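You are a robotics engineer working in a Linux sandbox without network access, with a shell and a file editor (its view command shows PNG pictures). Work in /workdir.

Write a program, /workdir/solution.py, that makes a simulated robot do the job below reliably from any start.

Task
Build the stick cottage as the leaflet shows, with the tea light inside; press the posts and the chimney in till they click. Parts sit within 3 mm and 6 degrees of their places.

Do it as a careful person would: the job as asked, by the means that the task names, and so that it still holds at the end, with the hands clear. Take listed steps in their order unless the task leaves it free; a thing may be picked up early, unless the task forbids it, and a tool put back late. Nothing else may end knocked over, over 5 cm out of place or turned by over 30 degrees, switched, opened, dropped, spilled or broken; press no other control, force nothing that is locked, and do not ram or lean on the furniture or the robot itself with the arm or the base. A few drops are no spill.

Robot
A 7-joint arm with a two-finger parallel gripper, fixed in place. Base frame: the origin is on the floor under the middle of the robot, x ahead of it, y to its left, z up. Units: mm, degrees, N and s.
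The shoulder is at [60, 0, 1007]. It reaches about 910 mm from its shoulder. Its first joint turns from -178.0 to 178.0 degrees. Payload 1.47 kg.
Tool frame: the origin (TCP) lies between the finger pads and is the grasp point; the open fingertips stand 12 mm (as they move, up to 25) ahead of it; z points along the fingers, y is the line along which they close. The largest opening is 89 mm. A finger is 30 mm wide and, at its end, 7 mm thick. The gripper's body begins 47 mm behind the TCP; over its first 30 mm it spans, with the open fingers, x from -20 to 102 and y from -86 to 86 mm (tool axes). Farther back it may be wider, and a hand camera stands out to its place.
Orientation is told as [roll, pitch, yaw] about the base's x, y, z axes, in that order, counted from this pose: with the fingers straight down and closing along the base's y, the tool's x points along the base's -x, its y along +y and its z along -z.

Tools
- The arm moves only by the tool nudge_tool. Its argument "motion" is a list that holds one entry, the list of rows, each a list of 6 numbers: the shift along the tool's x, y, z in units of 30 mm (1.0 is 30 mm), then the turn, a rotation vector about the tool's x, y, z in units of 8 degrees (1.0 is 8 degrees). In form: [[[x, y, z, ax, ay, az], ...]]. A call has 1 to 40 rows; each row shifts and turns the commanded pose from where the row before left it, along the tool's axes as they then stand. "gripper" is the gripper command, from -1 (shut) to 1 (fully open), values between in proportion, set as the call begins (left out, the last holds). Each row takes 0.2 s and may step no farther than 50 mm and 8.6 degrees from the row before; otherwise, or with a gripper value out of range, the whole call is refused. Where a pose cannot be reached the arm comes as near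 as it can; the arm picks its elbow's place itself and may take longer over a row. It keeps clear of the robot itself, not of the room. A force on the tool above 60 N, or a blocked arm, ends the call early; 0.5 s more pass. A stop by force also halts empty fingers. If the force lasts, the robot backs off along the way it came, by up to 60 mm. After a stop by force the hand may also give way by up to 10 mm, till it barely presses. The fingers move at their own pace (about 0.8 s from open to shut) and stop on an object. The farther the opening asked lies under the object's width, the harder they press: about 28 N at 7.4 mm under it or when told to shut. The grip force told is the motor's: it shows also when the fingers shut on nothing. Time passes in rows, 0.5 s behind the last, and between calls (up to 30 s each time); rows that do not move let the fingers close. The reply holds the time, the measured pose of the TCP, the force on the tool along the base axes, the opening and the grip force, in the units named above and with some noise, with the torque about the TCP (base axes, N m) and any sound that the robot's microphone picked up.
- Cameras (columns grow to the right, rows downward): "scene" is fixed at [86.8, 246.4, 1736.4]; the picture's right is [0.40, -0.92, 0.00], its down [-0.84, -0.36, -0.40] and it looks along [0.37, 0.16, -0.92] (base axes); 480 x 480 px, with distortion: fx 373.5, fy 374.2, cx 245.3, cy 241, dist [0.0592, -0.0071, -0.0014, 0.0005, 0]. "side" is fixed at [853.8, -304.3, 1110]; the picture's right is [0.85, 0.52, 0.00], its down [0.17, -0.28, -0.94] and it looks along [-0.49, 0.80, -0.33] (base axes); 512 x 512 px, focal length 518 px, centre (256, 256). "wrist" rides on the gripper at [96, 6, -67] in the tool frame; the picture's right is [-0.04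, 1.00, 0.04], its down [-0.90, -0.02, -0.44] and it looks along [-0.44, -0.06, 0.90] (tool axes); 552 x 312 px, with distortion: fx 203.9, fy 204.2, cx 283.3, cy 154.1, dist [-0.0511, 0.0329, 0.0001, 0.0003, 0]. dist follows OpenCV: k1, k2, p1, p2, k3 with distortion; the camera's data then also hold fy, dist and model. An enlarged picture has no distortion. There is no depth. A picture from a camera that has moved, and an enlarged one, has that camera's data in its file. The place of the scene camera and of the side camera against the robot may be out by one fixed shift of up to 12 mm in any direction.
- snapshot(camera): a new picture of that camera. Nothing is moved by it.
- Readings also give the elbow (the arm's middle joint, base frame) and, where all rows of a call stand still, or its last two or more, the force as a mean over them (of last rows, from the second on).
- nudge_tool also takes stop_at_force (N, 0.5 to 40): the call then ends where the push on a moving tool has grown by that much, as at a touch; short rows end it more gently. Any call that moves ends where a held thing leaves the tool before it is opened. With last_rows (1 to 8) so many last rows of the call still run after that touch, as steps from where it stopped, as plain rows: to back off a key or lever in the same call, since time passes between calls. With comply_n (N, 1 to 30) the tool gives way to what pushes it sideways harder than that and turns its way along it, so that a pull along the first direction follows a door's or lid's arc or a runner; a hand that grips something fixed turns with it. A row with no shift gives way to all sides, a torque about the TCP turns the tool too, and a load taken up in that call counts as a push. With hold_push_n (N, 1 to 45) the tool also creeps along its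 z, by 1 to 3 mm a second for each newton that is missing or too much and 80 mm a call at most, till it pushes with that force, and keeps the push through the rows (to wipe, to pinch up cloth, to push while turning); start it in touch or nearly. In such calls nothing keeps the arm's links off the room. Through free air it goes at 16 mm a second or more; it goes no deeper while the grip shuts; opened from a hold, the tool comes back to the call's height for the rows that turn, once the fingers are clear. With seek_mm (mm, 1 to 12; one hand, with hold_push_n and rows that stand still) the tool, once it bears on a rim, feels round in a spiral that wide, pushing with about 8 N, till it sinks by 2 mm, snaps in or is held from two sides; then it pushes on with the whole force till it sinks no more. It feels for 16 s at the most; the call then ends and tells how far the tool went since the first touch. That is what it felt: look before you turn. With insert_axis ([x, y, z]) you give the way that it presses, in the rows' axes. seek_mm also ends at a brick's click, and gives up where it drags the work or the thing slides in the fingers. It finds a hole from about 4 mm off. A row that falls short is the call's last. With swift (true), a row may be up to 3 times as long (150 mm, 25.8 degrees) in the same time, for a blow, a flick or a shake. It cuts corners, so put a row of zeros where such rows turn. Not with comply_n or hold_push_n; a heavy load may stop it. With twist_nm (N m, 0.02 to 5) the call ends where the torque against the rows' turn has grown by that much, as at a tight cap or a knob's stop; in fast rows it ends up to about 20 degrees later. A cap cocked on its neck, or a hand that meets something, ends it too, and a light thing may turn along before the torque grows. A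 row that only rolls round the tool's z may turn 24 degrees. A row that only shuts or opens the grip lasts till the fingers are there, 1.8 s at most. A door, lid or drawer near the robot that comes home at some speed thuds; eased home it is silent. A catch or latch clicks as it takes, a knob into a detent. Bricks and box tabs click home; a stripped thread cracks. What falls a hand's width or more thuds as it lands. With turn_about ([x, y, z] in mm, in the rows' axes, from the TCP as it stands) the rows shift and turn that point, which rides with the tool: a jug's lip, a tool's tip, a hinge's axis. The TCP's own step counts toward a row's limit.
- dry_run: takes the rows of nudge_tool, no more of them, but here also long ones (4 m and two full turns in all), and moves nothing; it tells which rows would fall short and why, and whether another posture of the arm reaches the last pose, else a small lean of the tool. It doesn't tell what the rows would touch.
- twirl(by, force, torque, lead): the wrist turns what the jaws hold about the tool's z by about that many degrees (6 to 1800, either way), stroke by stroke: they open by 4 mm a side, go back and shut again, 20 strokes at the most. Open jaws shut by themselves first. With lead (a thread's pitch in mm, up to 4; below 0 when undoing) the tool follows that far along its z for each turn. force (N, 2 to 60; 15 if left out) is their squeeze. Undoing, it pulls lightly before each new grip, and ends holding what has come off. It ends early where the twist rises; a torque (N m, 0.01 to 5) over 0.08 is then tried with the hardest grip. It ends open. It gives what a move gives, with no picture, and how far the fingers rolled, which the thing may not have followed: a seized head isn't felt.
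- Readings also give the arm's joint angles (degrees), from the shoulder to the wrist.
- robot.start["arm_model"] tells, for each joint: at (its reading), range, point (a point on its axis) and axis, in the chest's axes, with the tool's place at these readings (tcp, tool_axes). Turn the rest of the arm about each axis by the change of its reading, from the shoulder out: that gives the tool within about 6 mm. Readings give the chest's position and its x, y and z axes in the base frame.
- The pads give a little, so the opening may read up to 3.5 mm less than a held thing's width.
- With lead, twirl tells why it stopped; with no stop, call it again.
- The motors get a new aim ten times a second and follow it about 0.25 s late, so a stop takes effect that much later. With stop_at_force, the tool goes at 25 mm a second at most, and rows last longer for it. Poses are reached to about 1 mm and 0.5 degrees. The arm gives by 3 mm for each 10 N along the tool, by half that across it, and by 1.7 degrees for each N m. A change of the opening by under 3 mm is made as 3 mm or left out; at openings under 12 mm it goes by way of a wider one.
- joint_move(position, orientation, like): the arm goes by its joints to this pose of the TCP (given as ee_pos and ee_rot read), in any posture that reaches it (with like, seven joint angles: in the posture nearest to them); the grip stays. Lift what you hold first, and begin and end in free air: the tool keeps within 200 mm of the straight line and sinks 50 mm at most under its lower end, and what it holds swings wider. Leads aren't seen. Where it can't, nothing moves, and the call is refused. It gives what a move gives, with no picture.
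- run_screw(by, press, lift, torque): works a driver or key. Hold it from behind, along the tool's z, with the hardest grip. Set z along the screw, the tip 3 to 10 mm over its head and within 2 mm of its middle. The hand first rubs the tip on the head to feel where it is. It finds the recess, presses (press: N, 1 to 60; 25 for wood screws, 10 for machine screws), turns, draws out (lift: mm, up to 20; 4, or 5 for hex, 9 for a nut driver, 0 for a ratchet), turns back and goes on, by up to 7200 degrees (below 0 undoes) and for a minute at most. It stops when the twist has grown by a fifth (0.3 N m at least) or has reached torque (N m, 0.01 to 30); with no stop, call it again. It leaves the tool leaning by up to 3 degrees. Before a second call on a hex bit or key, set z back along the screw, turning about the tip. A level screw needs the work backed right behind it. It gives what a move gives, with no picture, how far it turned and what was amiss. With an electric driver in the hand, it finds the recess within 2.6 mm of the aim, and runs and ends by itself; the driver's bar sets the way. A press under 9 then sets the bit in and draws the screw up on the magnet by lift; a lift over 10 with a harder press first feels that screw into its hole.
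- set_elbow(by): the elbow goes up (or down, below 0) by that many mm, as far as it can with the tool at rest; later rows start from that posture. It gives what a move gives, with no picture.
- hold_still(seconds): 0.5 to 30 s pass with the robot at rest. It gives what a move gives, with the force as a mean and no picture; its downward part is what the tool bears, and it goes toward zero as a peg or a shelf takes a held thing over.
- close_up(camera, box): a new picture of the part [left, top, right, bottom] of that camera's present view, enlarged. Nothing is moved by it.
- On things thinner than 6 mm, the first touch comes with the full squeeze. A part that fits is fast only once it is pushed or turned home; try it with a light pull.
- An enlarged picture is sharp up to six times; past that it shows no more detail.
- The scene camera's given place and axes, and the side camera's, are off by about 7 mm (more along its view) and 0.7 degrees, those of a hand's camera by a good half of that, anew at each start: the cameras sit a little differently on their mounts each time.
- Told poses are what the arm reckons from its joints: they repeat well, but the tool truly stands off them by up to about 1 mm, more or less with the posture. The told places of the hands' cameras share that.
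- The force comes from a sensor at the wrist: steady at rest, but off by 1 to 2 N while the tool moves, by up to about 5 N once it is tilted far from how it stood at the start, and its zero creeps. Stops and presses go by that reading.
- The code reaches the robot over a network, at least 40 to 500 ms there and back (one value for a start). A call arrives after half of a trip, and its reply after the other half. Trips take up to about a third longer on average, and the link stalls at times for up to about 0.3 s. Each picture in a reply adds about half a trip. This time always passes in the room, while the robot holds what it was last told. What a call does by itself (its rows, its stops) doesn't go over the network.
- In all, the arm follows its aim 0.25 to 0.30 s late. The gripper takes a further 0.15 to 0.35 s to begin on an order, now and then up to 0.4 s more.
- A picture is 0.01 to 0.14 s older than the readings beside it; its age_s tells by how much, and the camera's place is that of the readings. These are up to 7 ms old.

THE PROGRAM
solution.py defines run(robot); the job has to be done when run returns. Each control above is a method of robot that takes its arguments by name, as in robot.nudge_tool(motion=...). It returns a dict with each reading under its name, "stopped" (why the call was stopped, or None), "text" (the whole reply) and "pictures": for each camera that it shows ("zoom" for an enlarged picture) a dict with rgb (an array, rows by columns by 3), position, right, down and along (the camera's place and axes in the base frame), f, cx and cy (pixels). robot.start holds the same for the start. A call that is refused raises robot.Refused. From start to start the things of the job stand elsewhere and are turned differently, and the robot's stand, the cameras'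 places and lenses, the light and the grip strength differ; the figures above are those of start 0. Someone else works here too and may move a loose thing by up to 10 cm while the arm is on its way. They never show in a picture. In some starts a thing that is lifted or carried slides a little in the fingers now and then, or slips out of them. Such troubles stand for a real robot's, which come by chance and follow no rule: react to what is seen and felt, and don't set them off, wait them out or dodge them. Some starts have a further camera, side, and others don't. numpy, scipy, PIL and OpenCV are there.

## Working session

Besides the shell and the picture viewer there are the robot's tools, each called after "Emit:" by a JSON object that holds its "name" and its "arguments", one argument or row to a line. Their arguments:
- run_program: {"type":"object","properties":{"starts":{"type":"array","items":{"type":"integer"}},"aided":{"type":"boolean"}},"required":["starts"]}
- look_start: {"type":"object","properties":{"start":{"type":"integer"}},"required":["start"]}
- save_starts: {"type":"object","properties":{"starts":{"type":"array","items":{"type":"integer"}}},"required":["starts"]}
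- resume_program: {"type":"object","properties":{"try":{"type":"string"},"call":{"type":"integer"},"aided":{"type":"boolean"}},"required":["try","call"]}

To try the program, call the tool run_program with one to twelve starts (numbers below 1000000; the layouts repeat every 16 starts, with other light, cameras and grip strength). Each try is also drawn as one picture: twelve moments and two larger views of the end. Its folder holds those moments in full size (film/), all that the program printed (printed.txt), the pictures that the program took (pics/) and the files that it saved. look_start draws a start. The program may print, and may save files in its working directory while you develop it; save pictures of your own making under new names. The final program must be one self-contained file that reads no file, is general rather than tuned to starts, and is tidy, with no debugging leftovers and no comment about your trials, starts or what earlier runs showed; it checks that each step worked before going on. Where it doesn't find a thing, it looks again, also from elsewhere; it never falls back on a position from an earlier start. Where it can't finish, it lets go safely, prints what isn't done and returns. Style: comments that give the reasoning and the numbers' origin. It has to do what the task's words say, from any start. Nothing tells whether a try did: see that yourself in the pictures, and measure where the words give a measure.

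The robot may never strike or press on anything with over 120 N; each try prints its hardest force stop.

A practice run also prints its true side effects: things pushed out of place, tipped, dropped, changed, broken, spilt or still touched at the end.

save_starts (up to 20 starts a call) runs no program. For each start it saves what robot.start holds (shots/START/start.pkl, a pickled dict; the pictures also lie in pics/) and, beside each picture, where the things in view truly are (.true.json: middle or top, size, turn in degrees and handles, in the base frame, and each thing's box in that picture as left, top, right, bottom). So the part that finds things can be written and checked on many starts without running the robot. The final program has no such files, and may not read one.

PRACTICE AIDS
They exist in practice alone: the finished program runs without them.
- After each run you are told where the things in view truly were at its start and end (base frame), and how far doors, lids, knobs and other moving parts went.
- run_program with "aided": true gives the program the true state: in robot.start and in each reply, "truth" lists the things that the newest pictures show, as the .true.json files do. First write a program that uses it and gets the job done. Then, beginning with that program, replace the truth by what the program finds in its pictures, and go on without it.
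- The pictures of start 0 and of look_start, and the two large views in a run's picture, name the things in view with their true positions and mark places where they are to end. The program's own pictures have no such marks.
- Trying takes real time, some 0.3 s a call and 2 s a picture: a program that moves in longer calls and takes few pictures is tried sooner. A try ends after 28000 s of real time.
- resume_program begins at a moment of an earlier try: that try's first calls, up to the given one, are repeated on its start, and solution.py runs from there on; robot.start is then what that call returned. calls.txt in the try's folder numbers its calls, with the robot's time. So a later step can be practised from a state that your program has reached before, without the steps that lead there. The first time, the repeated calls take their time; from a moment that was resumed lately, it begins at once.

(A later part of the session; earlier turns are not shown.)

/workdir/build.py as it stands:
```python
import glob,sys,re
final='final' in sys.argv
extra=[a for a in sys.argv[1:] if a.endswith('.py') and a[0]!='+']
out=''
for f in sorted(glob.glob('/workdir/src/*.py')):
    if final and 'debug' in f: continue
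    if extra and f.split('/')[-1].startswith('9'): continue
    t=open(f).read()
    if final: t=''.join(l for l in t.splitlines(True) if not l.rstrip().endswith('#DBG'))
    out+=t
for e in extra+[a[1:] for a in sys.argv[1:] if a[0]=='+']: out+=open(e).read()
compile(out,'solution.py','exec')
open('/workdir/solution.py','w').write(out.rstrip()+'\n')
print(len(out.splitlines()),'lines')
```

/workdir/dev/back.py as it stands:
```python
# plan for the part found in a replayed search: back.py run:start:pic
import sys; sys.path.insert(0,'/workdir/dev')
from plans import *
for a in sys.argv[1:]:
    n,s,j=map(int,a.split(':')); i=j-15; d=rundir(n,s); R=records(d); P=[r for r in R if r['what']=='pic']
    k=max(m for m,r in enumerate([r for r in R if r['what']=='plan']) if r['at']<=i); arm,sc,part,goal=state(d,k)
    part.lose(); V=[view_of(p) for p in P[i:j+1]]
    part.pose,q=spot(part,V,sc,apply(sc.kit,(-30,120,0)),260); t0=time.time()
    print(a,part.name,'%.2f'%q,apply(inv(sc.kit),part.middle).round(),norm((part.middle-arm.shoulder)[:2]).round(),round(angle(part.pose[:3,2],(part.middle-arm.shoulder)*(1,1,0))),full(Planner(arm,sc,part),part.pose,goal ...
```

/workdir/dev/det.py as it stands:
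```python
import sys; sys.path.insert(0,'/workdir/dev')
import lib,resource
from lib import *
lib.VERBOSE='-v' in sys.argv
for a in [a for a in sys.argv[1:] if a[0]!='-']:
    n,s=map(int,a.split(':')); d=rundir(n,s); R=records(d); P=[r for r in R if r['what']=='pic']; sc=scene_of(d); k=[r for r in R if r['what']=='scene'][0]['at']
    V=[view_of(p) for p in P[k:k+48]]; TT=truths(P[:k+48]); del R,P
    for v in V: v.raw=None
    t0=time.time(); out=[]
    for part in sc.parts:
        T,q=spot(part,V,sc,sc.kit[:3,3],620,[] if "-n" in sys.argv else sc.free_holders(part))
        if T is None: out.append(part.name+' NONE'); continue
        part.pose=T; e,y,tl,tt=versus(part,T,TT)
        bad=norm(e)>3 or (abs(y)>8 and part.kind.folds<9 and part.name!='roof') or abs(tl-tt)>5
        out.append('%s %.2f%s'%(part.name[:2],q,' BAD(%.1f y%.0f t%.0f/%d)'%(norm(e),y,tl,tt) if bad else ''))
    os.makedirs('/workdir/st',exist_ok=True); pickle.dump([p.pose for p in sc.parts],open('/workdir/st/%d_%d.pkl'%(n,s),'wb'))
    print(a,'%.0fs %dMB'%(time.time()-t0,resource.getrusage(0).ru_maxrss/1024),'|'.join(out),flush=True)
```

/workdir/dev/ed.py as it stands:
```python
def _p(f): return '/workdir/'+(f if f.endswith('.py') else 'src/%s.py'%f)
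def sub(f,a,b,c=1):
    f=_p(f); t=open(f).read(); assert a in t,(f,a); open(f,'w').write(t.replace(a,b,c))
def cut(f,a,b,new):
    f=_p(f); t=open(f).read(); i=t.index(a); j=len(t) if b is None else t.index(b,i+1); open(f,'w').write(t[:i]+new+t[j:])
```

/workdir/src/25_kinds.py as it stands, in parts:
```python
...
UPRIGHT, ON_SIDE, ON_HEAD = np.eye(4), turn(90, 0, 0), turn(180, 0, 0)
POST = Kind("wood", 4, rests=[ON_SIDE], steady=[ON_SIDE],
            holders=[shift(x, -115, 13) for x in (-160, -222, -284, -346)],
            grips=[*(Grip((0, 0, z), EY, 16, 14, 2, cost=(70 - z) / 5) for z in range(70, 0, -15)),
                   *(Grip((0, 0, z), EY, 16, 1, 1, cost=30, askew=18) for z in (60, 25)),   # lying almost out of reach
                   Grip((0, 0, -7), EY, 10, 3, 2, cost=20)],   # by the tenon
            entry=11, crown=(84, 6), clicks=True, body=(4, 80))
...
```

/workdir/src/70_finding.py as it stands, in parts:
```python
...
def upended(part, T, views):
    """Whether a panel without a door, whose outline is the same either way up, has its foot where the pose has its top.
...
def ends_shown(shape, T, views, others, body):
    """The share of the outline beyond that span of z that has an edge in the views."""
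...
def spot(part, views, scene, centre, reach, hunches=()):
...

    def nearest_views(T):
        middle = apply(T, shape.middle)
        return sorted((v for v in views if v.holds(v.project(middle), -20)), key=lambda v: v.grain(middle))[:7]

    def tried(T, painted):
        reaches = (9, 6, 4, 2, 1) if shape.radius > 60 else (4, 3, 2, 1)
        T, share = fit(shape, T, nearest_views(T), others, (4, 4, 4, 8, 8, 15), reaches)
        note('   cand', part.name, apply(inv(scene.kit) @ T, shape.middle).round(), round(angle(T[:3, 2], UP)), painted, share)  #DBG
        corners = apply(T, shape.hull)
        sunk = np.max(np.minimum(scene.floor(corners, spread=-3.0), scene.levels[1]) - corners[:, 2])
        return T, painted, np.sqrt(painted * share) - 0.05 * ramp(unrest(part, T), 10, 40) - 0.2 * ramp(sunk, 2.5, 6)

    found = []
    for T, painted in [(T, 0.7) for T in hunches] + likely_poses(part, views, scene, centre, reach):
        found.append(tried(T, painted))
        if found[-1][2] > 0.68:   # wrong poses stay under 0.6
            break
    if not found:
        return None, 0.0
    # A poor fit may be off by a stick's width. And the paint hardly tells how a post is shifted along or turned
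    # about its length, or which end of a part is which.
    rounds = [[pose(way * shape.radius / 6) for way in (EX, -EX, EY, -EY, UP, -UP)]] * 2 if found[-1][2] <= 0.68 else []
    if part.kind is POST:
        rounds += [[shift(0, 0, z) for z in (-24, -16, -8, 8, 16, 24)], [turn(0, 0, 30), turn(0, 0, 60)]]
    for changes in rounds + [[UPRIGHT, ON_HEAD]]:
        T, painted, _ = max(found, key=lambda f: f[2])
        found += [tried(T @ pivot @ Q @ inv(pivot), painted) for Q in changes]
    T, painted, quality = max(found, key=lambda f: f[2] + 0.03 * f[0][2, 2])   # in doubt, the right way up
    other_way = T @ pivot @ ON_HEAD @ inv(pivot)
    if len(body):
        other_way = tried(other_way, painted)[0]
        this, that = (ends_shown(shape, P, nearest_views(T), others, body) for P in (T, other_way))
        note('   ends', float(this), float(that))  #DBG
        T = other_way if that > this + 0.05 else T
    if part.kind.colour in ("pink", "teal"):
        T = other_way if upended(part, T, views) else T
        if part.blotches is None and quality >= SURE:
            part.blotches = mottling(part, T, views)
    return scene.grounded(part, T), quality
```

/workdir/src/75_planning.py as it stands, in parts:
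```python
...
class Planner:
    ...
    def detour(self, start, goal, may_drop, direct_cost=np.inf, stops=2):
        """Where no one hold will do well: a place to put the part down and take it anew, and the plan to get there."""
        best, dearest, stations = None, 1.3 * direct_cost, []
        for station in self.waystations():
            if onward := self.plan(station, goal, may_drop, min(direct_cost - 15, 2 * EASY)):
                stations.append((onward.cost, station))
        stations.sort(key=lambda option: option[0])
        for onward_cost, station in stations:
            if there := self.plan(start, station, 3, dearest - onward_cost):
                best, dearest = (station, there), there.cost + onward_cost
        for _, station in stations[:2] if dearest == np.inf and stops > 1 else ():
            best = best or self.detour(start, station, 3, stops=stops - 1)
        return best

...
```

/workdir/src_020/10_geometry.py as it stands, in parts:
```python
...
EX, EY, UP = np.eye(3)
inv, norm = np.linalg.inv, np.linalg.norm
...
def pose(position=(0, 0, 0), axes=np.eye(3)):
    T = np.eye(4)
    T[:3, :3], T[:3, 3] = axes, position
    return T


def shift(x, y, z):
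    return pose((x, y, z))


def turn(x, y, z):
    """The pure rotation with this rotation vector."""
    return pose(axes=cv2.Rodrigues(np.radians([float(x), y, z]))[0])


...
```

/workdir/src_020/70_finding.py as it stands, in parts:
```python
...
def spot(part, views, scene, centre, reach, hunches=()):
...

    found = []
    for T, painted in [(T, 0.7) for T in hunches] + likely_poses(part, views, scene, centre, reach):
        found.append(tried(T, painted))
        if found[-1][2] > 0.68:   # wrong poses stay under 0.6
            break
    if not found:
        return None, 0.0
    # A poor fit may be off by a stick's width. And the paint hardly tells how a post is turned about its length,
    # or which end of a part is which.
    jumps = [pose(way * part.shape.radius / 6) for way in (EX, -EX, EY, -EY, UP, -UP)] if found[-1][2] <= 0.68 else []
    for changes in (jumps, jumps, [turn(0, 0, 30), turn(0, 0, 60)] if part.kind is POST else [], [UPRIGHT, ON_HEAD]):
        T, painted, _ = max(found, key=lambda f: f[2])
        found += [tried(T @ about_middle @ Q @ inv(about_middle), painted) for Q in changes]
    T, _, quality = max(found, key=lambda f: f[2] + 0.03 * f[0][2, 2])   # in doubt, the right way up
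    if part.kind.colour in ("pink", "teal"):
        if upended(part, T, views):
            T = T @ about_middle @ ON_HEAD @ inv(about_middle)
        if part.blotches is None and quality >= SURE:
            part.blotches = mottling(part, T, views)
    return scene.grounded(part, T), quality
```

```bash
cd /workdir && export OMP_NUM_THREADS=1 OPENBLAS_NUM_THREADS=1 && sed -i 's/for _, station in stations\[:2\] if/for _, station in stations[:6] if/' src/75_planning.py && (python3 dev/back.py 21:324:179 > /tmp/a.txt 2>&1 & python3 dev/back.py 21:320:78 > /tmp/b.txt 2>&1; wait; cat /tmp/a.txt /tmp/b.txt); (python3 dev/mc.py 20:304,20:306 post 10 > /tmp/a.txt 2>&1 & python3 dev/mc.py 20:308,20:309 post 10 > /tmp/b.txt 2>&1; wait; cat /tmp/a.txt /tmp/b.txt)
```

```text
21:324:179 post 0.78 [-69. 185.  -1.] 800.0 97 NONE ang 14190 reach 104 berth 4 self 4 post 4 [(15, 15)] DRAG [ 39. -23.] sl45 -> NONE ang 14190 reach 62 berth 0 self 0 post 0 [] DRAG [-32.  32.] sl45 -> NONE ang 14190 reach 0 berth 0 self 0 post 0 [] 48s
21:320:78 post 0.85 [-51. 164.   5.] 757.0 72 NONE ang 13200 reach 320 berth 40 self 40 post 39 [(15, 0), (15, 15), (15, 30)] DRAG [ 39. -23.] sl18 -> NONE ang 13200 reach 472 berth 119 self 119 post 57 [(15, 0), (15, 15), (15, 30), (15, 45)] DRAG [ 32. -32.] sl25 -> NONE ang 13200 reach 564 berth 191 self 191 post 48 [(15, 0), (15, 15), (15, 30), (15, 45)] 45s
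20:304 [-236.  -60.] rest 0 c45 45/45 0s
20:304 [ 22. -32.] rest 0 c91 15/75 D c63 15/75 > c0 0/0 7s
20:304 [-214.  -61.] rest 0 c140 35/60 k18 D c117 35/60 k18 > c0 0/0 15s
20:304 [-269.  -66.] rest 0 c85 60/30 D c86 60/30 > c0 0/0 5s
20:304 [-246.  -32.] rest 0 c53 45/45 1s
20:304 [-369. -140.] rest 0 c49 45/45 0s
20:304 [ 16. -27.] rest 0 c91 75/15 D c67 15/75 > c0 0/0 7s
20:304 [ 44. -17.] rest 0 c38 45/45 0s
20:304 [-108.  -86.] rest 0 c58 45/45 D c51 30/60 > c0 0/0 3s
20:304 [-7.  5.] rest 0 c151 17/75 k9 D c129 17/75 s3 k9 > c1 0/0 13s
20:306 [1. 2.] rest 0 c45 30/60 0s
20:306 [ 118. -108.] rest 0 c44 30/60 0s
20:306 [-42.  38.] rest 0 c106 17/75 k9 D c12 0/0 > c39 45/45 9s
20:306 [ 70. -25.] rest 0 c76 15/75 D c10 0/0 > c39 45/45 8s
20:306 [-228.   36.] rest 0 NONE D c37 0/0 > c41 45/45 7s
20:306 [-245.  -47.] rest 0 NONE D c20 0/0 > c41 45/45 9s
20:306 [-300.  -42.] rest 0 NONE D c25 15/15 > c39 45/45 9s
20:306 [-115.   -2.] rest 0 c133 48/45 k18 D c29 0/0 > c39 45/45 5s
20:306 [-233.  -38.] rest 0 c51 30/60 1s
20:306 [-22. -73.] rest 0 c41 45/45 0s
20:308 [-218.  -60.] rest 0 c46 45/45 0s
20:308 [ 36. -23.] rest 0 c58 15/75 D c61 15/75 > c0 0/0 1s
20:308 [-127.  -53.] rest 0 c38 45/45 0s
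20:308 [-230.  -65.] rest 0 c48 45/45 0s
20:308 [-188.  -55.] rest 0 NONE D c143 18/90 k18 > c0 0/0 12s
20:308 [-38. -63.] rest 0 c39 45/45 0s
20:308 [-336. -137.] rest 0 c67 60/30 D c54 45/45 > c0 0/0 3s
20:308 [ 18. -28.] rest 0 c79 75/15 D c67 15/75 > c0 0/0 4s
20:308 [-388. -103.] rest 0 c99 15/75 D c72 15/75 > c0 0/0 7s
20:308 [-1.  7.] rest 0 c123 15/75 D c95 15/75 s3 > c1 0/0 10s
20:309 [-24.  28.] rest 0 c38 45/45 0s
20:309 [ -76. -130.] rest 0 c41 45/45 0s
20:309 [65.  0.] rest 0 c61 15/75 D c63 15/75 > c1 0/0 1s
20:309 [-133.  -93.] rest 0 c44 45/45 0s
20:309 [-182. -101.] rest 0 c117 30/60 D c85 45/45 > c1 0/0 7s
20:309 [-311.  -77.] rest 0 c71 15/75 D c63 30/60 > c0 0/0 3s
20:309 [ 60. -37.] rest 0 c58 15/75 D c46 30/60 > c0 0/0 1s
20:309 [-244.  -62.] rest 0 c43 45/45 0s
20:309 [-243.  -41.] rest 0 c47 60/30 0s
20:309 [-27. -34.] rest 0 c39 45/45 0s
```

```bash
cd /workdir && export OMP_NUM_THREADS=1 OPENBLAS_NUM_THREADS=1 && sed -i '/lying almost out of reach/d' src/25_kinds.py && (timeout 570 python3 dev/det.py 20:310 20:311 20:312 20:313 20:315 21:320 21:321 17:200 17:201 17:202 > /tmp/a.txt 2>&1 & timeout 570 python3 dev/refind.py 19:301 19:303 21:321 21:322 20:304 20:311 > /tmp/b.txt 2>&1; wait; cat /tmp/a.txt /tmp/b.txt)
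```

```text
20:310 45s 219MB ro 0.84|pl 0.77|wi 0.75|wi 0.71|do 0.75|ch 0.87|fe 0.71|fe 0.70|te 0.81|po 0.77|po 0.84|po 0.78|po 0.81
20:311 46s 264MB ro 0.86|pl 0.73|wi 0.77|wi 0.78|do 0.85|ch 0.89|fe 0.80|fe 0.76|te 0.76|po 0.76|po 0.80|po 0.86|po 0.79
20:312 44s 272MB ro 0.88|pl 0.76|wi 0.76|wi 0.73|do 0.79|ch 0.84|fe 0.71|fe 0.76|te 0.80|po 0.78|po 0.78|po 0.78|po 0.78
20:313 50s 289MB ro 0.82|pl 0.75|wi 0.75|wi 0.70|do 0.84|ch 0.79|fe 0.72|fe 0.70|te 0.81|po 0.72|po 0.85|po 0.83|po 0.81
20:315 48s 289MB ro 0.87|pl 0.74|wi 0.73|wi 0.70|do 0.83|ch 0.90|fe 0.76|fe 0.77|te 0.78|po 0.74|po 0.78|po 0.79|po 0.78
21:320 50s 292MB ro 0.85|pl 0.77|wi 0.76|wi 0.83|do 0.85|ch 0.81|fe 0.78|fe 0.70|te 0.69|po 0.77|po 0.69|po 0.85|po 0.83
21:321 54s 315MB ro 0.73|pl 0.68|wi 0.69|wi 0.67|do 0.77|ch 0.82|fe 0.77|fe 0.74|te 0.84|po 0.76|po 0.76 BAD(3.3 y-2 t0/0)|po 0.79|po 0.77
17:200 39s 315MB ro 0.86|pl 0.73|wi 0.75|wi 0.76|do 0.84|ch 0.88|fe 0.70|fe 0.75|te 0.81|po 0.75|po 0.77|po 0.77|po 0.80
17:201 44s 315MB ro 0.79|pl 0.74|wi 0.75|wi 0.68|do 0.79|ch 0.79|fe 0.73|fe 0.68|te 0.80|po 0.75|po 0.83|po 0.85|po 0.84
17:202 41s 315MB ro 0.84|pl 0.76|wi 0.76|wi 0.72|do 0.82|ch 0.87|fe 0.68|fe 0.70|te 0.79|po 0.74|po 0.76|po 0.81|po 0.79
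19:301 . po@94 0.71>0.89 . . . . . . . . ch@328 0.75>0.00 unseen .
19:303 . . . . . te@194 0.69>0.76 . . wi@257 0.76>0.84 . wi@291 0.80>0.91 BAD(4 t91/90) wi@307 0.79>0.90
21:321 . . . . . . . . ro@319 0.69>0.31 BAD(22 t108/46) . . .
21:322 . . . pl@184 0.79>0.78 BAD(4 t90/90) . . . . . .
20:304 . ro@152 0.78>0.85 .
20:311 . .
```

```bash
cd /workdir && export OMP_NUM_THREADS=1 OPENBLAS_NUM_THREADS=1 && python3 dev/det.py -v 21:321 2>&1 | grep -E "post|ends" | awk '{if($1=="cand") printf "%s %s %s %s %s %.2f %.2f\n",$3,$4,$5,$6,$7,$(NF-1),$NF; else print}' | sed -n 2,32p;  python3 dev/refind.py -v -s 19:301:328 | head; grep -B8 "searched chimney" runs/019_start301/log.txt | cut -c1-100 | head -10
```

```text
[-152. -109. 51.] 0 0.7 0.70 0.82
[-152. -109. 30.] 0 0.7 0.70 0.68
[-152. -109. 39.] 0 0.7 0.70 0.73
[-152. -109. 48.] 0 0.7 0.70 0.77
[-152. -109. 54.] 0 0.7 0.70 0.72
[-152. -109. 65.] 0 0.7 0.70 0.63
[-152. -109. 73.] 0 0.7 0.70 0.55
[-151. -110. 51.] 3 0.7 0.70 0.29
[-152. -109. 51.] 0 0.7 0.70 0.82
[-152. -109. 51.] 0 0.7 0.70 0.82
[-152. -109. 53.] 180 0.7 0.70 0.77
[-152. -109. 53.] 180 0.7 0.70 0.77
   ends 0.8305049342699479 0.5525397209412793
[-211. -109. 51.] 0 0.7 0.70 0.81
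[-211. -109. 28.] 0 0.7 0.70 0.66
[-211. -109. 39.] 0 0.7 0.70 0.73
[-211. -109. 48.] 0 0.7 0.70 0.82
[-211. -109. 56.] 0 0.7 0.70 0.72
[-211. -109. 64.] 0 0.7 0.70 0.66
[-211. -109. 72.] 0 0.7 0.70 0.58
[-211. -109. 51.] 0 0.7 0.70 0.81
[-211. -108. 48.] 0 0.7 0.70 0.60
[-211. -109. 49.] 0 0.7 0.70 0.79
[-211. -109. 51.] 180 0.7 0.70 0.77
[-211. -109. 51.] 180 0.7 0.70 0.77
   ends 0.7624052479321315 0.5095802939534352
[-269. -109. 51.] 0 0.7 0.70 0.85
[-269. -109. 28.] 0 0.7 0.70 0.68
[-269. -109. 37.] 0 0.7 0.70 0.78
[-269. -109. 47.] 0 0.7 0.70 0.85
[-270. -109. 53.] 0 0.7 0.70 0.90
313 328 roof [ 245.42 -175.41  -14.63] [ 261.99 -151.46    8.45] 85
19:301:328 ch@328 0.75>0.00 unseen
      pic 325
      pic 326
      pic 327
      pic 328
   cand chimney [  0.  48. 176.] 0 0.70 0.00
   cand chimney [ 262. -152.    8.] 84 0.70 0.80
   cand chimney [ 261. -152.    9.] 83 0.70 0.80
   cand chimney [ 249. -150.   10.] 102 0.70 0.46
searched chimney 0.75 [ 483.57 -119.43  745.27]
--
```

```bash
cd /workdir && export OMP_NUM_THREADS=1 OPENBLAS_NUM_THREADS=1 && python3 - <<'E'
import sys; sys.path.insert(0,'dev')
from ed import *
cut('70_finding',"    # A poor fit may be off by a stick's width.","        if part.blotches is None and quality","""    # A poor fit may be off by a stick's width. And the paint hardly tells how a post is turned about its length,
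    # or which end of a part is which.
    jumps = [pose(way * shape.radius / 6) for way in (EX, -EX, EY, -EY, UP, -UP)] if found[-1][2] <= 0.68 else []
    twists, slides = ([turn(0, 0, 30), turn(0, 0, 60)], range(-24, 25, 8)) if part.kind is POST else ([], [0])
    for changes in (jumps, jumps, twists, [UPRIGHT, ON_HEAD]):
        T, painted, _ = max(found, key=lambda f: f[2])
        found += [tried(changed(T, Q), painted) for Q in changes]
    T, painted, quality = max(found, key=lambda f: f[2] + 0.03 * f[0][2, 2])   # in doubt, the right way up
    if len(body):   # most of the outline fits as well shifted along the body, or end for end: only the ends tell
        options = [tried(changed(T, Q @ shift(0, 0, z)), painted)[0] for Q in (UPRIGHT, ON_HEAD) for z in slides]
        T = max([T, *options], key=lambda P: ends_shown(shape, P, nearest_views(T), others, body) + 0.05 * (P is T))
    if part.kind.colour in ("pink", "teal"):
        T = changed(T, ON_HEAD) if upended(part, T, views) else T
""")
sub('70_finding',"    def nearest_views(T):","""    def changed(T, change):
        return T @ pivot @ change @ inv(pivot)

    def nearest_views(T):""")
E
(timeout 570 python3 dev/det.py 21:321 20:310 20:311 20:312 20:313 20:315 21:320 17:203 17:204 > /tmp/a.txt 2>&1 & timeout 570 python3 dev/refind.py 19:303 21:324 21:320 21:323 21:325 19:301 20:305 20:306 20:307 20:308 20:309 > /tmp/b.txt 2>&1; wait; cat /tmp/a.txt /tmp/b.txt)
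```

```text
21:321 69s 245MB ro 0.73|pl 0.68|wi 0.69|wi 0.67|do 0.77|ch 0.82|fe 0.77|fe 0.74|te 0.84|po 0.76|po 0.76|po 0.77|po 0.77
20:310 53s 280MB ro 0.84|pl 0.77|wi 0.75|wi 0.71|do 0.75|ch 0.87|fe 0.71|fe 0.70|te 0.81|po 0.77|po 0.84|po 0.78|po 0.81
20:311 53s 280MB ro 0.86|pl 0.73|wi 0.77|wi 0.78|do 0.85|ch 0.89|fe 0.80|fe 0.76|te 0.76|po 0.76|po 0.80|po 0.86|po 0.79
20:312 47s 294MB ro 0.88|pl 0.76|wi 0.76|wi 0.73|do 0.79|ch 0.84|fe 0.71|fe 0.76|te 0.80|po 0.78|po 0.78|po 0.78|po 0.76
20:313 55s 300MB ro 0.82|pl 0.75|wi 0.75|wi 0.70|do 0.84|ch 0.79|fe 0.72|fe 0.70|te 0.81|po 0.72|po 0.85|po 0.83|po 0.81
20:315 49s 301MB ro 0.87|pl 0.74|wi 0.73|wi 0.70|do 0.83|ch 0.90|fe 0.76|fe 0.77|te 0.78|po 0.74|po 0.78|po 0.79|po 0.78
21:320 52s 301MB ro 0.85|pl 0.77|wi 0.76|wi 0.83|do 0.85|ch 0.81|fe 0.78|fe 0.70|te 0.69|po 0.77|po 0.69|po 0.86|po 0.82
17:203 52s 301MB ro 0.89|pl 0.74|wi 0.77|wi 0.75|do 0.82|ch 0.89|fe 0.79|fe 0.74|te 0.76|po 0.78|po 0.78|po 0.79|po 0.77
17:204 57s 305MB ro 0.84|pl 0.71|wi 0.69|wi 0.68|do 0.78|ch 0.87|fe 0.69|fe 0.77|te 0.83|po 0.71|po 0.75|po 0.83|po 0.78
19:303 . . . . . te@194 0.69>0.76 . . wi@257 0.76>0.84 . wi@291 0.80>0.91 BAD(4 t91/90) wi@307 0.79>0.90
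21:324 . po@96 0.76>0.83 . po@179 0.41>0.65
21:320 po@78 0.48>0.85 . po@126 0.81>0.88
21:323 po@78 0.35>0.80
21:325 . .
19:301 . po@94 0.71>0.83 . . . . . . . . ch@328 0.75>0.00 unseen .
20:305 
20:306 
20:307 
20:308 
20:309 
```

```bash
cd /workdir && rm -rf runs/014_* runs/015_* && cp -r src src_022 && python3 build.py +dev/drop.py && df -h /workdir | tail -1 && cat dev/sm.py
```

```text
2224 lines
/dev/vda        252G  5.1G   77G   7% /
# summary of a run: mishaps and final truth against the seats
import sys; sys.path.insert(0,'/workdir/dev')
from lib import *
import re
SE={'grooved post':[(x,y,41,0,90) for x,y in SOCKETS],'battery tea light':[(0,28,10.5,0,1)],'plain wall panel':[(0,88,39.6,0,180)],'window panel':[(x,28,39.6,90,180) for x in(-60,60)],'door panel':[(0,-32,39.6,0,180)],'stick roof':[(0,28,119.5,0,180)],'chimney':[(0,28,162.5,0,1)],'picket fence':[(x,y,11.5,0,180) for x,y in SLOTS]}
for d in sorted(glob.glob('/workdir/runs/%03d_start*'%int(sys.argv[1])),key=lambda d:int(d.split('start')[1])):
    s=int(d.split('start')[1])
    if len(sys.argv)>2 and str(s) not in sys.argv[2:]: continue
    if not os.path.exists(d+'/log.txt'): continue
    L=open(d+'/log.txt').read().splitlines(); out=[]; step=''
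    for l in L:
        m=re.match(r' +\.(\d+) t(\d+)',l)
        if m: call,t=m.groups()
        if l.startswith('STEP'): step=l[5:9]
        if l.startswith('MISHAP') and ('left the tool' in l or 'DROPPED' in l): out.append('%s@%s:%s'%(step,call,'DROP' if 'DROPPED' in l else 'SLIP'))
        elif l.startswith('MISHAP'): out.append('%s@%s:%s'%(step,call,l[7:75]))
        if l.startswith('SLID') and not (out and out[-1].startswith(step+'@'+call)): out.append('%s@%s:SLID'%(step,call))
        if l.startswith('PLAN') and ' False ' in l: out.append(step+':detour')
        if l.startswith('lowered') and float(l.replace('[',' ').replace(']',' ').split()[3])>3.5: out.append('%s@%s:rim'%(step,call))
        if l.startswith('searched'): out.append('s%s'%re.search(r'-?\d\.\d\d',l).group())
        if 'heard' in l and 'snap' not in l and 'thud' not in l: out.append('%s@%s:%s'%(step,call,l[l.index('heard')+8:]))
        if re.match(r'\w*\.?\w*(Error|Hopeless|NoWay|Mishap|Refused)',l): out.append('!! '+l[:110])
    res=''
    try:
        R=records(d); P=[r for r in R if r['what']=='pic']; sc=scene_of(d); TT=P[-1]['truth']
        if TT:
            b=[t for t in TT if t['name']=='garden baseboard']; B=sc.base.pose.copy()
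            if b: res='creep %.1f '%norm(b[0]['centre'][:2]-B[:2,3]); B[:2,3]=b[0]['centre'][:2]
            e=[(min(norm(apply(B,np.array(q[:3])*sc.scale)-t['centre']) for q in SE[t['name']]),t['tilt'],t['name']) for t in TT if t['name'] in SE]
            res+='n%d worst %.1f %s tilt %d'%(len(e),max(e)[0],max(e)[2][-5:],max(x[1] for x in e))
    except Exception as ex: res=repr(ex)[:40]
    print('%d(L%d) t%s snaps %d %s %s|'%(s,s%16,t,sum('snap' in l for l in L),'BUILT' if 'is built' in open(d+'/printed.txt').read() else 'FAIL',res),'; '.join(out)[:1500])
```

Emit:
{"name": "run_program", "arguments": {
  "starts": [326,327,328,329,331,332],
  "aided": true
}}

```text
start 326: the program ran to its end; ended at 2727 s after 1722 calls; force stops 0; side effects: sc post0 on the floor; picture: runs/022_start326/film.png
truly, at the start (base frame, mm): plain wall panel middle [345.0, 664.0, 767.0], turned -40.0 degrees; window panel middle [236.0, 756.0, 767.0], turned -40.0 degrees; window panel middle [277.0, 584.0, 767.0], turned -40.0 degrees; door panel middle [168.0, 676.0, 767.0], turned -40.0 degrees; battery tea light middle [528.0, 150.0, 743.0], turned -121.0 degrees; stick roof middle [623.0, 349.0, 763.0], turned 64.0 degrees; picket fence middle [607.0, 171.0, 752.0], turned 147.0 degrees; picket fence middle [694.0, 242.0, 752.0], turned 140.0 degrees; grooved post middle [213.0, 457.0, 779.0], turned 123.0 degrees; grooved post middle [190.0, 514.0, 781.0], turned -40.0 degrees; grooved post middle [138.0, 531.0, 779.0], turned 147.0 degrees; grooved post middle [109.0, 570.0, 779.0], turned 144.0 degrees; chimney middle [705.0, 156.0, 737.0], turned 61.0 degrees; garden baseboard middle [435.0, 474.0, 737.0], turned -40.0 degrees; cottage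 kit board middle [423.0, 460.0, 735.0], turned -40.0 degrees
truly, at the end (base frame, mm): plain wall panel middle [345.0, 664.0, 767.0], turned -40.0 degrees; window panel middle [236.0, 756.0, 767.0], turned -40.0 degrees; window panel middle [277.0, 584.0, 767.0], turned -40.0 degrees; door panel middle [168.0, 676.0, 767.0], turned -40.0 degrees; battery tea light middle [528.0, 149.0, 743.0], turned -121.0 degrees; stick roof middle [623.0, 349.0, 763.0], turned 64.0 degrees; picket fence middle [607.0, 171.0, 752.0], turned 147.0 degrees; picket fence middle [694.0, 242.0, 752.0], turned 140.0 degrees; grooved post middle [6.0, 257.0, -2.0], turned -49.0 degrees; grooved post middle [446.0, 576.0, 784.0], turned -40.0 degrees; grooved post middle [533.0, 502.0, 784.0], turned 139.0 degrees; grooved post middle [372.0, 489.0, 784.0], turned 140.0 degrees; chimney middle [705.0, 156.0, 737.0], turned 61.0 degrees
Stopped: the post is nowhere to be seen. Not done: step 2 (post), step 3 (tea light), step

start 327: the program ran to its end; ended at 1850 s after 1149 calls; force stops 0; side effects: none; picture: runs/022_start327/film.png
truly, at the start (base frame, mm): plain wall panel middle [465.0, 421.0, 779.0], turned -53.0 degrees; window panel middle [379.0, 537.0, 779.0], turned -53.0 degrees; window panel middle [380.0, 358.0, 779.0], turned -53.0 degrees; door panel middle [290.0, 463.0, 779.0], turned 170.0 degrees; battery tea light middle [367.0, 101.0, 755.0], turned 40.0 degrees; stick roof middle [657.0, 75.0, 775.0], turned 18.0 degrees; picket fence middle [619.0, -125.0, 764.0], turned 124.0 degrees; picket fence middle [696.0, -76.0, 764.0], turned 130.0 degrees; grooved post middle [315.0, 261.0, 793.0], turned 127.0 degrees; grooved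 post middle [289.0, 289.0, 791.0], turned 131.0 degrees; grooved post middle [244.0, 357.0, 793.0], turned -53.0 degrees; grooved post middle [183.0, 411.0, 791.0], turned 145.0 degrees; chimney middle [403.0, 37.0, 741.0], turned -159.0 degrees; garden baseboard middle [511.0, 216.0, 749.0], turned -53.0 degrees; cottage kit board middle [495.0, 204.0, 746.0], turned -53.0 degrees
truly, at the end (base frame, mm): plain wall panel middle [579.0, 267.0, 794.0], turned 127.0 degrees; window panel middle [498.0, 278.0, 794.0], turned -143.0 degrees; window panel middle [568.0, 186.0, 794.0], turned -143.0 degrees; door panel middle [487.0, 197.0, 794.0], turned -53.0 degrees; battery tea light middle [532.0, 232.0, 767.0], turned 52.0 degrees; stick roof middle [533.0, 232.0, 871.0], turned -53.0 degrees; picket fence middle [411.0, 203.0, 767.0], turned -53.0 degrees; picket fence middle [471.0, 123.0, 767.0], turned -53.0 degrees; grooved post middle [544.0, 313.0, 796.0], turned -52.0 degrees; grooved post middle [613.0, 221.0, 796.0], turned 127.0 degrees; grooved post middle [452.0, 243.0, 796.0], turned -53.0 degrees; grooved post middle [521.0, 151.0, 796.0], turned 37.0 degrees; chimney middle [533.0, 232.0, 913.0], turned -64.0 degrees; cottage kit board middle [495.0, 205.0, 746.0], turned -53.0 degrees; garden baseboard middle [511.0, 216.0, 749.0], turned -53.0 degrees
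The cottage is built.

start 328: the program ran to its end; ended at 2037 s after 1461 calls; force stops 0; side effects: sc chimney is still touched; picture: runs/022_start328/film.png
truly, at the start (base frame, mm): plain wall panel middle [433.0, 545.0, 781.0], turned -55.0 degrees; window panel middle [352.0, 661.0, 781.0], turned -55.0 degrees; window panel middle [348.0, 485.0, 781.0], turned -55.0 degrees; door panel middle [247.0, 585.0, 781.0], turned -11.0 degrees; battery tea light middle [615.0, -55.0, 761.0], turned -34.0 degrees; stick roof middle [618.0, 184.0, 778.0], turned -48.0 degrees; picket fence middle [586.0, -3.0, 766.0], turned 125.0 degrees; picket fence middle [655.0, 36.0, 766.0], turned 119.0 degrees; grooved post middle [281.0, 391.0, 795.0], turned -55.0 degrees; grooved post middle [247.0, 439.0, 795.0], turned -55.0 degrees; grooved post middle [213.0, 487.0, 795.0], turned 125.0 degrees; grooved post middle [180.0, 535.0, 795.0], turned 125.0 degrees; chimney middle [676.0, 100.0, 752.0], turned 160.0 degrees; garden baseboard middle [472.0, 340.0, 751.0], turned -55.0 degrees; cottage kit board middle [457.0, 330.0, 749.0], turned -55.0 degrees
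truly, at the end (base frame, mm): plain wall panel middle [541.0, 389.0, 796.0], turned 125.0 degrees; window panel middle [461.0, 403.0, 796.0], turned -145.0 degrees; window panel middle [527.0, 310.0, 796.0], turned -145.0 degrees; door panel middle [449.0, 323.0, 796.0], turned -55.0 degrees; battery tea light middle [495.0, 356.0, 770.0], turned 3.0 degrees; stick roof middle [135.0, 579.0, 783.0], turned -56.0 degrees; picket fence middle [586.0, -3.0, 766.0], turned 125.0 degrees; picket fence middle [655.0, 36.0, 766.0], turned 119.0 degrees; grooved post middle [509.0, 435.0, 798.0], turned 126.0 degrees; grooved post middle [574.0, 342.0, 798.0], turned -55.0 degrees; grooved post middle [416.0, 370.0, 798.0], turned 125.0 degrees; grooved post middle [481.0, 277.0, 798.0], turned 125.0 degrees; chimney middle [131.0, 583.0, 824.0], turned 85.0 degrees; cottage kit board middle [457.0, 330.0, 749.0], turned -55.0 degrees; garden baseboard middle [473.0, 341.0, 751.0], turned -55.0 degrees
Stopped: the arm fell short of its aim. Not done: step 8 (chimney), step 9 (fence), step 9

start 329: the simulator could not run this start; take another

start 331: the program ran to its end; ended at 469 s after 247 calls; force stops 0; side effects: none; picture: runs/022_start331/film.png
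truly, at the start (base frame, mm): plain wall panel middle [439.0, 628.0, 776.0], turned -48.0 degrees; window panel middle [345.0, 734.0, 776.0], turned -48.0 degrees; window panel middle [362.0, 559.0, 776.0], turned -48.0 degrees; door panel middle [281.0, 657.0, 776.0], turned -24.0 degrees; battery tea light middle [453.0, 211.0, 753.0], turned 159.0 degrees; stick roof middle [685.0, 301.0, 773.0], turned 115.0 degrees; picket fence middle [657.0, 129.0, 761.0], turned 149.0 degrees; picket fence middle [739.0, 169.0, 761.0], turned 133.0 degrees; grooved post middle [306.0, 459.0, 790.0], turned -48.0 degrees; grooved post middle [267.0, 502.0, 790.0], turned -48.0 degrees; grooved post middle [228.0, 546.0, 790.0], turned -48.0 degrees; grooved post middle [189.0, 589.0, 790.0], turned -48.0 degrees; chimney middle [537.0, 184.0, 747.0], turned 31.0 degrees; cottage kit board middle [488.0, 419.0, 744.0], turned -48.0 degrees; garden baseboard middle [502.0, 431.0, 747.0], turned -48.0 degrees
truly, at the end (base frame, mm): plain wall panel middle [439.0, 628.0, 776.0], turned -48.0 degrees; window panel middle [345.0, 734.0, 776.0], turned -48.0 degrees; window panel middle [362.0, 560.0, 776.0], turned -48.0 degrees; door panel middle [281.0, 657.0, 776.0], turned -24.0 degrees; battery tea light middle [452.0, 211.0, 753.0], turned 159.0 degrees; stick roof middle [685.0, 301.0, 773.0], turned 115.0 degrees; picket fence middle [657.0, 129.0, 761.0], turned 149.0 degrees; picket fence middle [739.0, 169.0, 761.0], turned 133.0 degrees; grooved post middle [392.0, 554.0, 747.0], turned -152.0 degrees; grooved post middle [526.0, 529.0, 793.0], turned -48.0 degrees; grooved post middle [602.0, 445.0, 793.0], turned -48.0 degrees; grooved post middle [442.0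, 454.0, 793.0], turned -48.0 degrees; chimney middle [537.0, 184.0, 747.0], turned 31.0 degrees; garden baseboard middle [502.0, 432.0, 747.0], turned -48.0 degrees; cottage kit board middle [488.0, 419.0, 744.0], turned -48.0 degrees; leaflet middle [691.0, 662.0, 857.0], turned -52.0 degrees
Stopped: there is no way to get at the post as it lies. Not done: step 2 (post), step 3 (t

start 332: the program ran to its end; ended at 991 s after 739 calls; force stops 0; side effects: none; picture: runs/022_start332/film.png
truly, at the start (base frame, mm): plain wall panel middle [203.0, 613.0, 780.0], turned -41.0 degrees; window panel middle [96.0, 706.0, 780.0], turned -41.0 degrees; window panel middle [136.0, 535.0, 780.0], turned -41.0 degrees; door panel middle [11.0, 635.0, 780.0], turned -122.0 degrees; battery tea light middle [416.0, 156.0, 761.0], turned -58.0 degrees; stick roof middle [501.0, 322.0, 777.0], turned 132.0 degrees; picket fence middle [484.0, 123.0, 765.0], turned 139.0 degrees; picket fence middle [546.0, 177.0, 765.0], turned 134.0 degrees; grooved post middle [110.0, 410.0, 792.0], turned -38.0 degrees; grooved post middle [23.0, 458.0, 792.0], turned -41.0 degrees; grooved post middle [5.0, 504.0, 794.0], turned 139.0 degrees; grooved post middle [-39.0, 542.0, 794.0], turned 139.0 degrees; chimney middle [223.0, 289.0, 751.0], turned 177.0 degrees; cottage kit board middle [279.0, 412.0, 748.0], turned -41.0 degrees; garden baseboard middle [291.0, 426.0, 751.0], turned -41.0 degrees
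truly, at the end (base frame, mm): plain wall panel middle [346.0, 489.0, 795.0], turned -40.0 degrees; window panel middle [96.0, 706.0, 780.0], turned -41.0 degrees; window panel middle [352.0, 410.0, 795.0], turned 50.0 degrees; door panel middle [11.0, 635.0, 780.0], turned -122.0 degrees; battery tea light middle [308.0, 447.0, 769.0], turned 87.0 degrees; stick roof middle [501.0, 322.0, 777.0], turned 132.0 degrees; picket fence middle [484.0, 123.0, 765.0], turned 139.0 degrees; picket fence middle [546.0, 177.0, 765.0], turned 134.0 degrees; grooved post middle [302.0, 526.0, 797.0], turned -39.0 degrees; grooved post middle [388.0, 453.0, 797.0], turned -40.0 degrees; grooved post middle [229.0, 440.0, 797.0], turned 140.0 degrees; grooved post middle [315.0, 366.0, 797.0], turned 140.0 degrees; chimney middle [223.0, 289.0, 751.0], turned 177.0 degrees; garden baseboard middle [291.0, 426.0, 751.0], turned -40.0 degrees; cottage kit board middle [279.0, 412.0, 748.0], turned -41.0 degrees; leaflet middle [481.0, 649.0, 865.0], turned -38.0 degrees
Stopped: row 12 steps farther than a row can; nothing moved. Not done: step 5 (window pane
```

```bash
cd /workdir && python3 build.py && export OMP_NUM_THREADS=1 OPENBLAS_NUM_THREADS=1 && python3 dev/sm.py 22; tail -32 runs/022_start332/log.txt | cut -c1-220
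```

```text
2191 lines
326(L6) t2724 snaps 3 FAIL n13 worst 897.2  post tilt 90| post@136:DROP; s0.80; post@177:DROP; s0.52; s0.53; s0.54; s0.28; s0.19; s0.29; s0.54; s0.27; s0.25; s0.13; s0.26; s0.26; s0.22; s0.22; post@534:sibling; post@551:SLID; s0.27; s0.23; s0.25; s0.28; s0.51; s0.52; s0.53; s0.27; s0.26; s0.21; s0.28; s0.16; s0.24; s0.18; post@945:sibling; s0.24; s0.26; s0.26; s0.26; s0.23; s0.52; s0.28; s0.28; s0.28; s0.13; s0.26; s0.32; s0.16; s0.21; post@1338:sibling; s0.22; s0.24; s0.23; s0.32; s0.25; s0.27; s0.16; s0.30; s0.27; s0.29; s0.22; s0.13; s0.23; s0.18; !! Hopeless the post is nowhere to be seen
327(L7) t1848 snaps 5 BUILT creep 0.6 n13 worst 0.9 panel tilt 0| post@138:SLIP; s0.89; post:detour; post@180:DROP; s0.87; post:detour; tea @363:DROP; s0.74; plai@436:DROP; s0.86; plai:detour; plai@502:SLID; plai@524:rim; plai@527:the plain wall isn't where it was; s0.82; wind@606:DROP; s0.78; door@711:DROP; s0.82; door:detour; roof@814:DROP; s0.82; chim:detour; chim@888:DROP; s0.87; fenc@966:DROP; s0.71; s0.75; fenc:detour; fenc@1049:rim; fenc@1060:rim; fenc@1071:rim
328(L8) t2036 snaps 5 FAIL creep 0.5 n13 worst 311.1 fence tilt 0| post@140:DROP; s0.80; post@183:DROP; s0.79; post:detour; post@258:rim; tea @381:DROP; s0.75; plai@457:DROP; s0.82; s0.77; s0.82; plai:detour; wind@620:DROP; s0.79; door@722:DROP; s0.80; door:detour; door@809:rim; door@827:SLID; door@836:rim; door@851:rim; door@864:the door panel isn't where it was; s0.70; door@907:SLID; roof@946:DROP; s0.72; chim:detour; chim@1017:DROP; s0.82; chim:detour; chim@1055:SLIP; s0.89; chim:detour; chim@1201:stopped in row 3: the arm was blocked; the commanded pose is now the; chim@1251:stopped in row 3: the arm was blocked; the commanded pose is now the; chim@1303:stopped in row 3: the arm was blocked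; the commanded pose is now the; chim@1327:rim; chim@1336:rim; chim@1346:rim; chim@1358:rim; chim@1370:rim; chim@1381:rim; chim@1392:rim; chim@1402:rim; chim@1403:the chimney doesn't go in; chim@1407:the arm fell short of its aim; chim@1411:the arm fell short of its aim; chim@1415:the arm fell short of its aim; chim@1419:the arm fell short of its aim; chim@1423:the arm fell short of its aim; chim@1427:the arm fell short of its aim; chim@1432:the arm fell short of its aim; chim@1436:the arm fell short of its aim; chim@1440:the arm fell short of its aim; chim@1445:the arm fell short of its aim; chim@1449:the arm fell short of its aim; chim@1453:the arm fell short of its aim; !! Hopeless the chimney won't go into its place
331(L11) t469 snaps 3 FAIL creep 0.6 n13 worst 317.3 fence tilt 90| post@133:DROP; post@138:DROP; s0.71; post@159:sibling; post@194:sibling; post@207:SLID; post@220:sibling; !! Hopeless there is no way to get at the post as it lies
332(L12) t990 snaps 4 FAIL creep 0.7 n13 worst 349.0 panel tilt 85| post@146:DROP; s0.86; post@194:DROP; s0.83; post:detour; tea @373:DROP; s0.74; tea :detour; plai@467:DROP; s0.87; s0.82; s0.89; plai:detour; plai@572:SLID; plai@579:SLIP; s0.81; wind@651:DROP; s0.80; wind:detour; !! Refused: row 12 steps farther than a row can; nothing moved
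  File "solution.py", line 2103, in carry_out
    self.bring(part, host, seat)
    ~~~~~~~~~~^^^^^^^^^^^^^^^^^^
  File "solution.py", line 2223, in _bring2
    return _bring(self, part, host, seat)
  File "solution.py", line 2028, in bring
    self.take(part, plan)
    ~~~~~~~~~^^^^^^^^^^^^
  File "solution.py", line 1887, in take
    self.approach(pick, backed_off(pick, HOVER), plan.approach)
    ~~~~~~~~~~~~~^^^^^^^^^^^^^^^^^^^^^^^^^^^^^^^^^^^^^^^^^^^^^^
  File "solution.py", line 1878, in approach
    self.pilot.go(start, opening, onward=line_to(start, goal))
    ~~~~~~~~~~~~~^^^^^^^^^^^^^^^^^^^^^^^^^^^^^^^^^^^^^^^^^^^^^
  File "solution.py", line 1097, in go
    if not self.try_to_go(goal, opening, onward):
           ~~~~~~~~~~~~~~^^^^^^^^^^^^^^^^^^^^^^^
  File "solution.py", line 2209, in _try_to_go
    return _try(self, goal, opening, onward)
  File "solution.py", line 1090, in try_to_go
    arm.follow(up + way, opening=opening)
    ~~~~~~~~~~^^^^^^^^^^^^^^^^^^^^^^^^^^^
  File "solution.py", line 801, in follow
    self.read(self.robot.nudge_tool(motion=[self.rows(batch)], **extra))
              ~~~~~~~~~~~~~~~~~~~~~^^^^^^^^^^^^^^^^^^^^^^^^^^^^^^^^^^^^
           ~~~~~~~~~~~~^^
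Refused: row 12 steps farther than a row can; nothing moved
```

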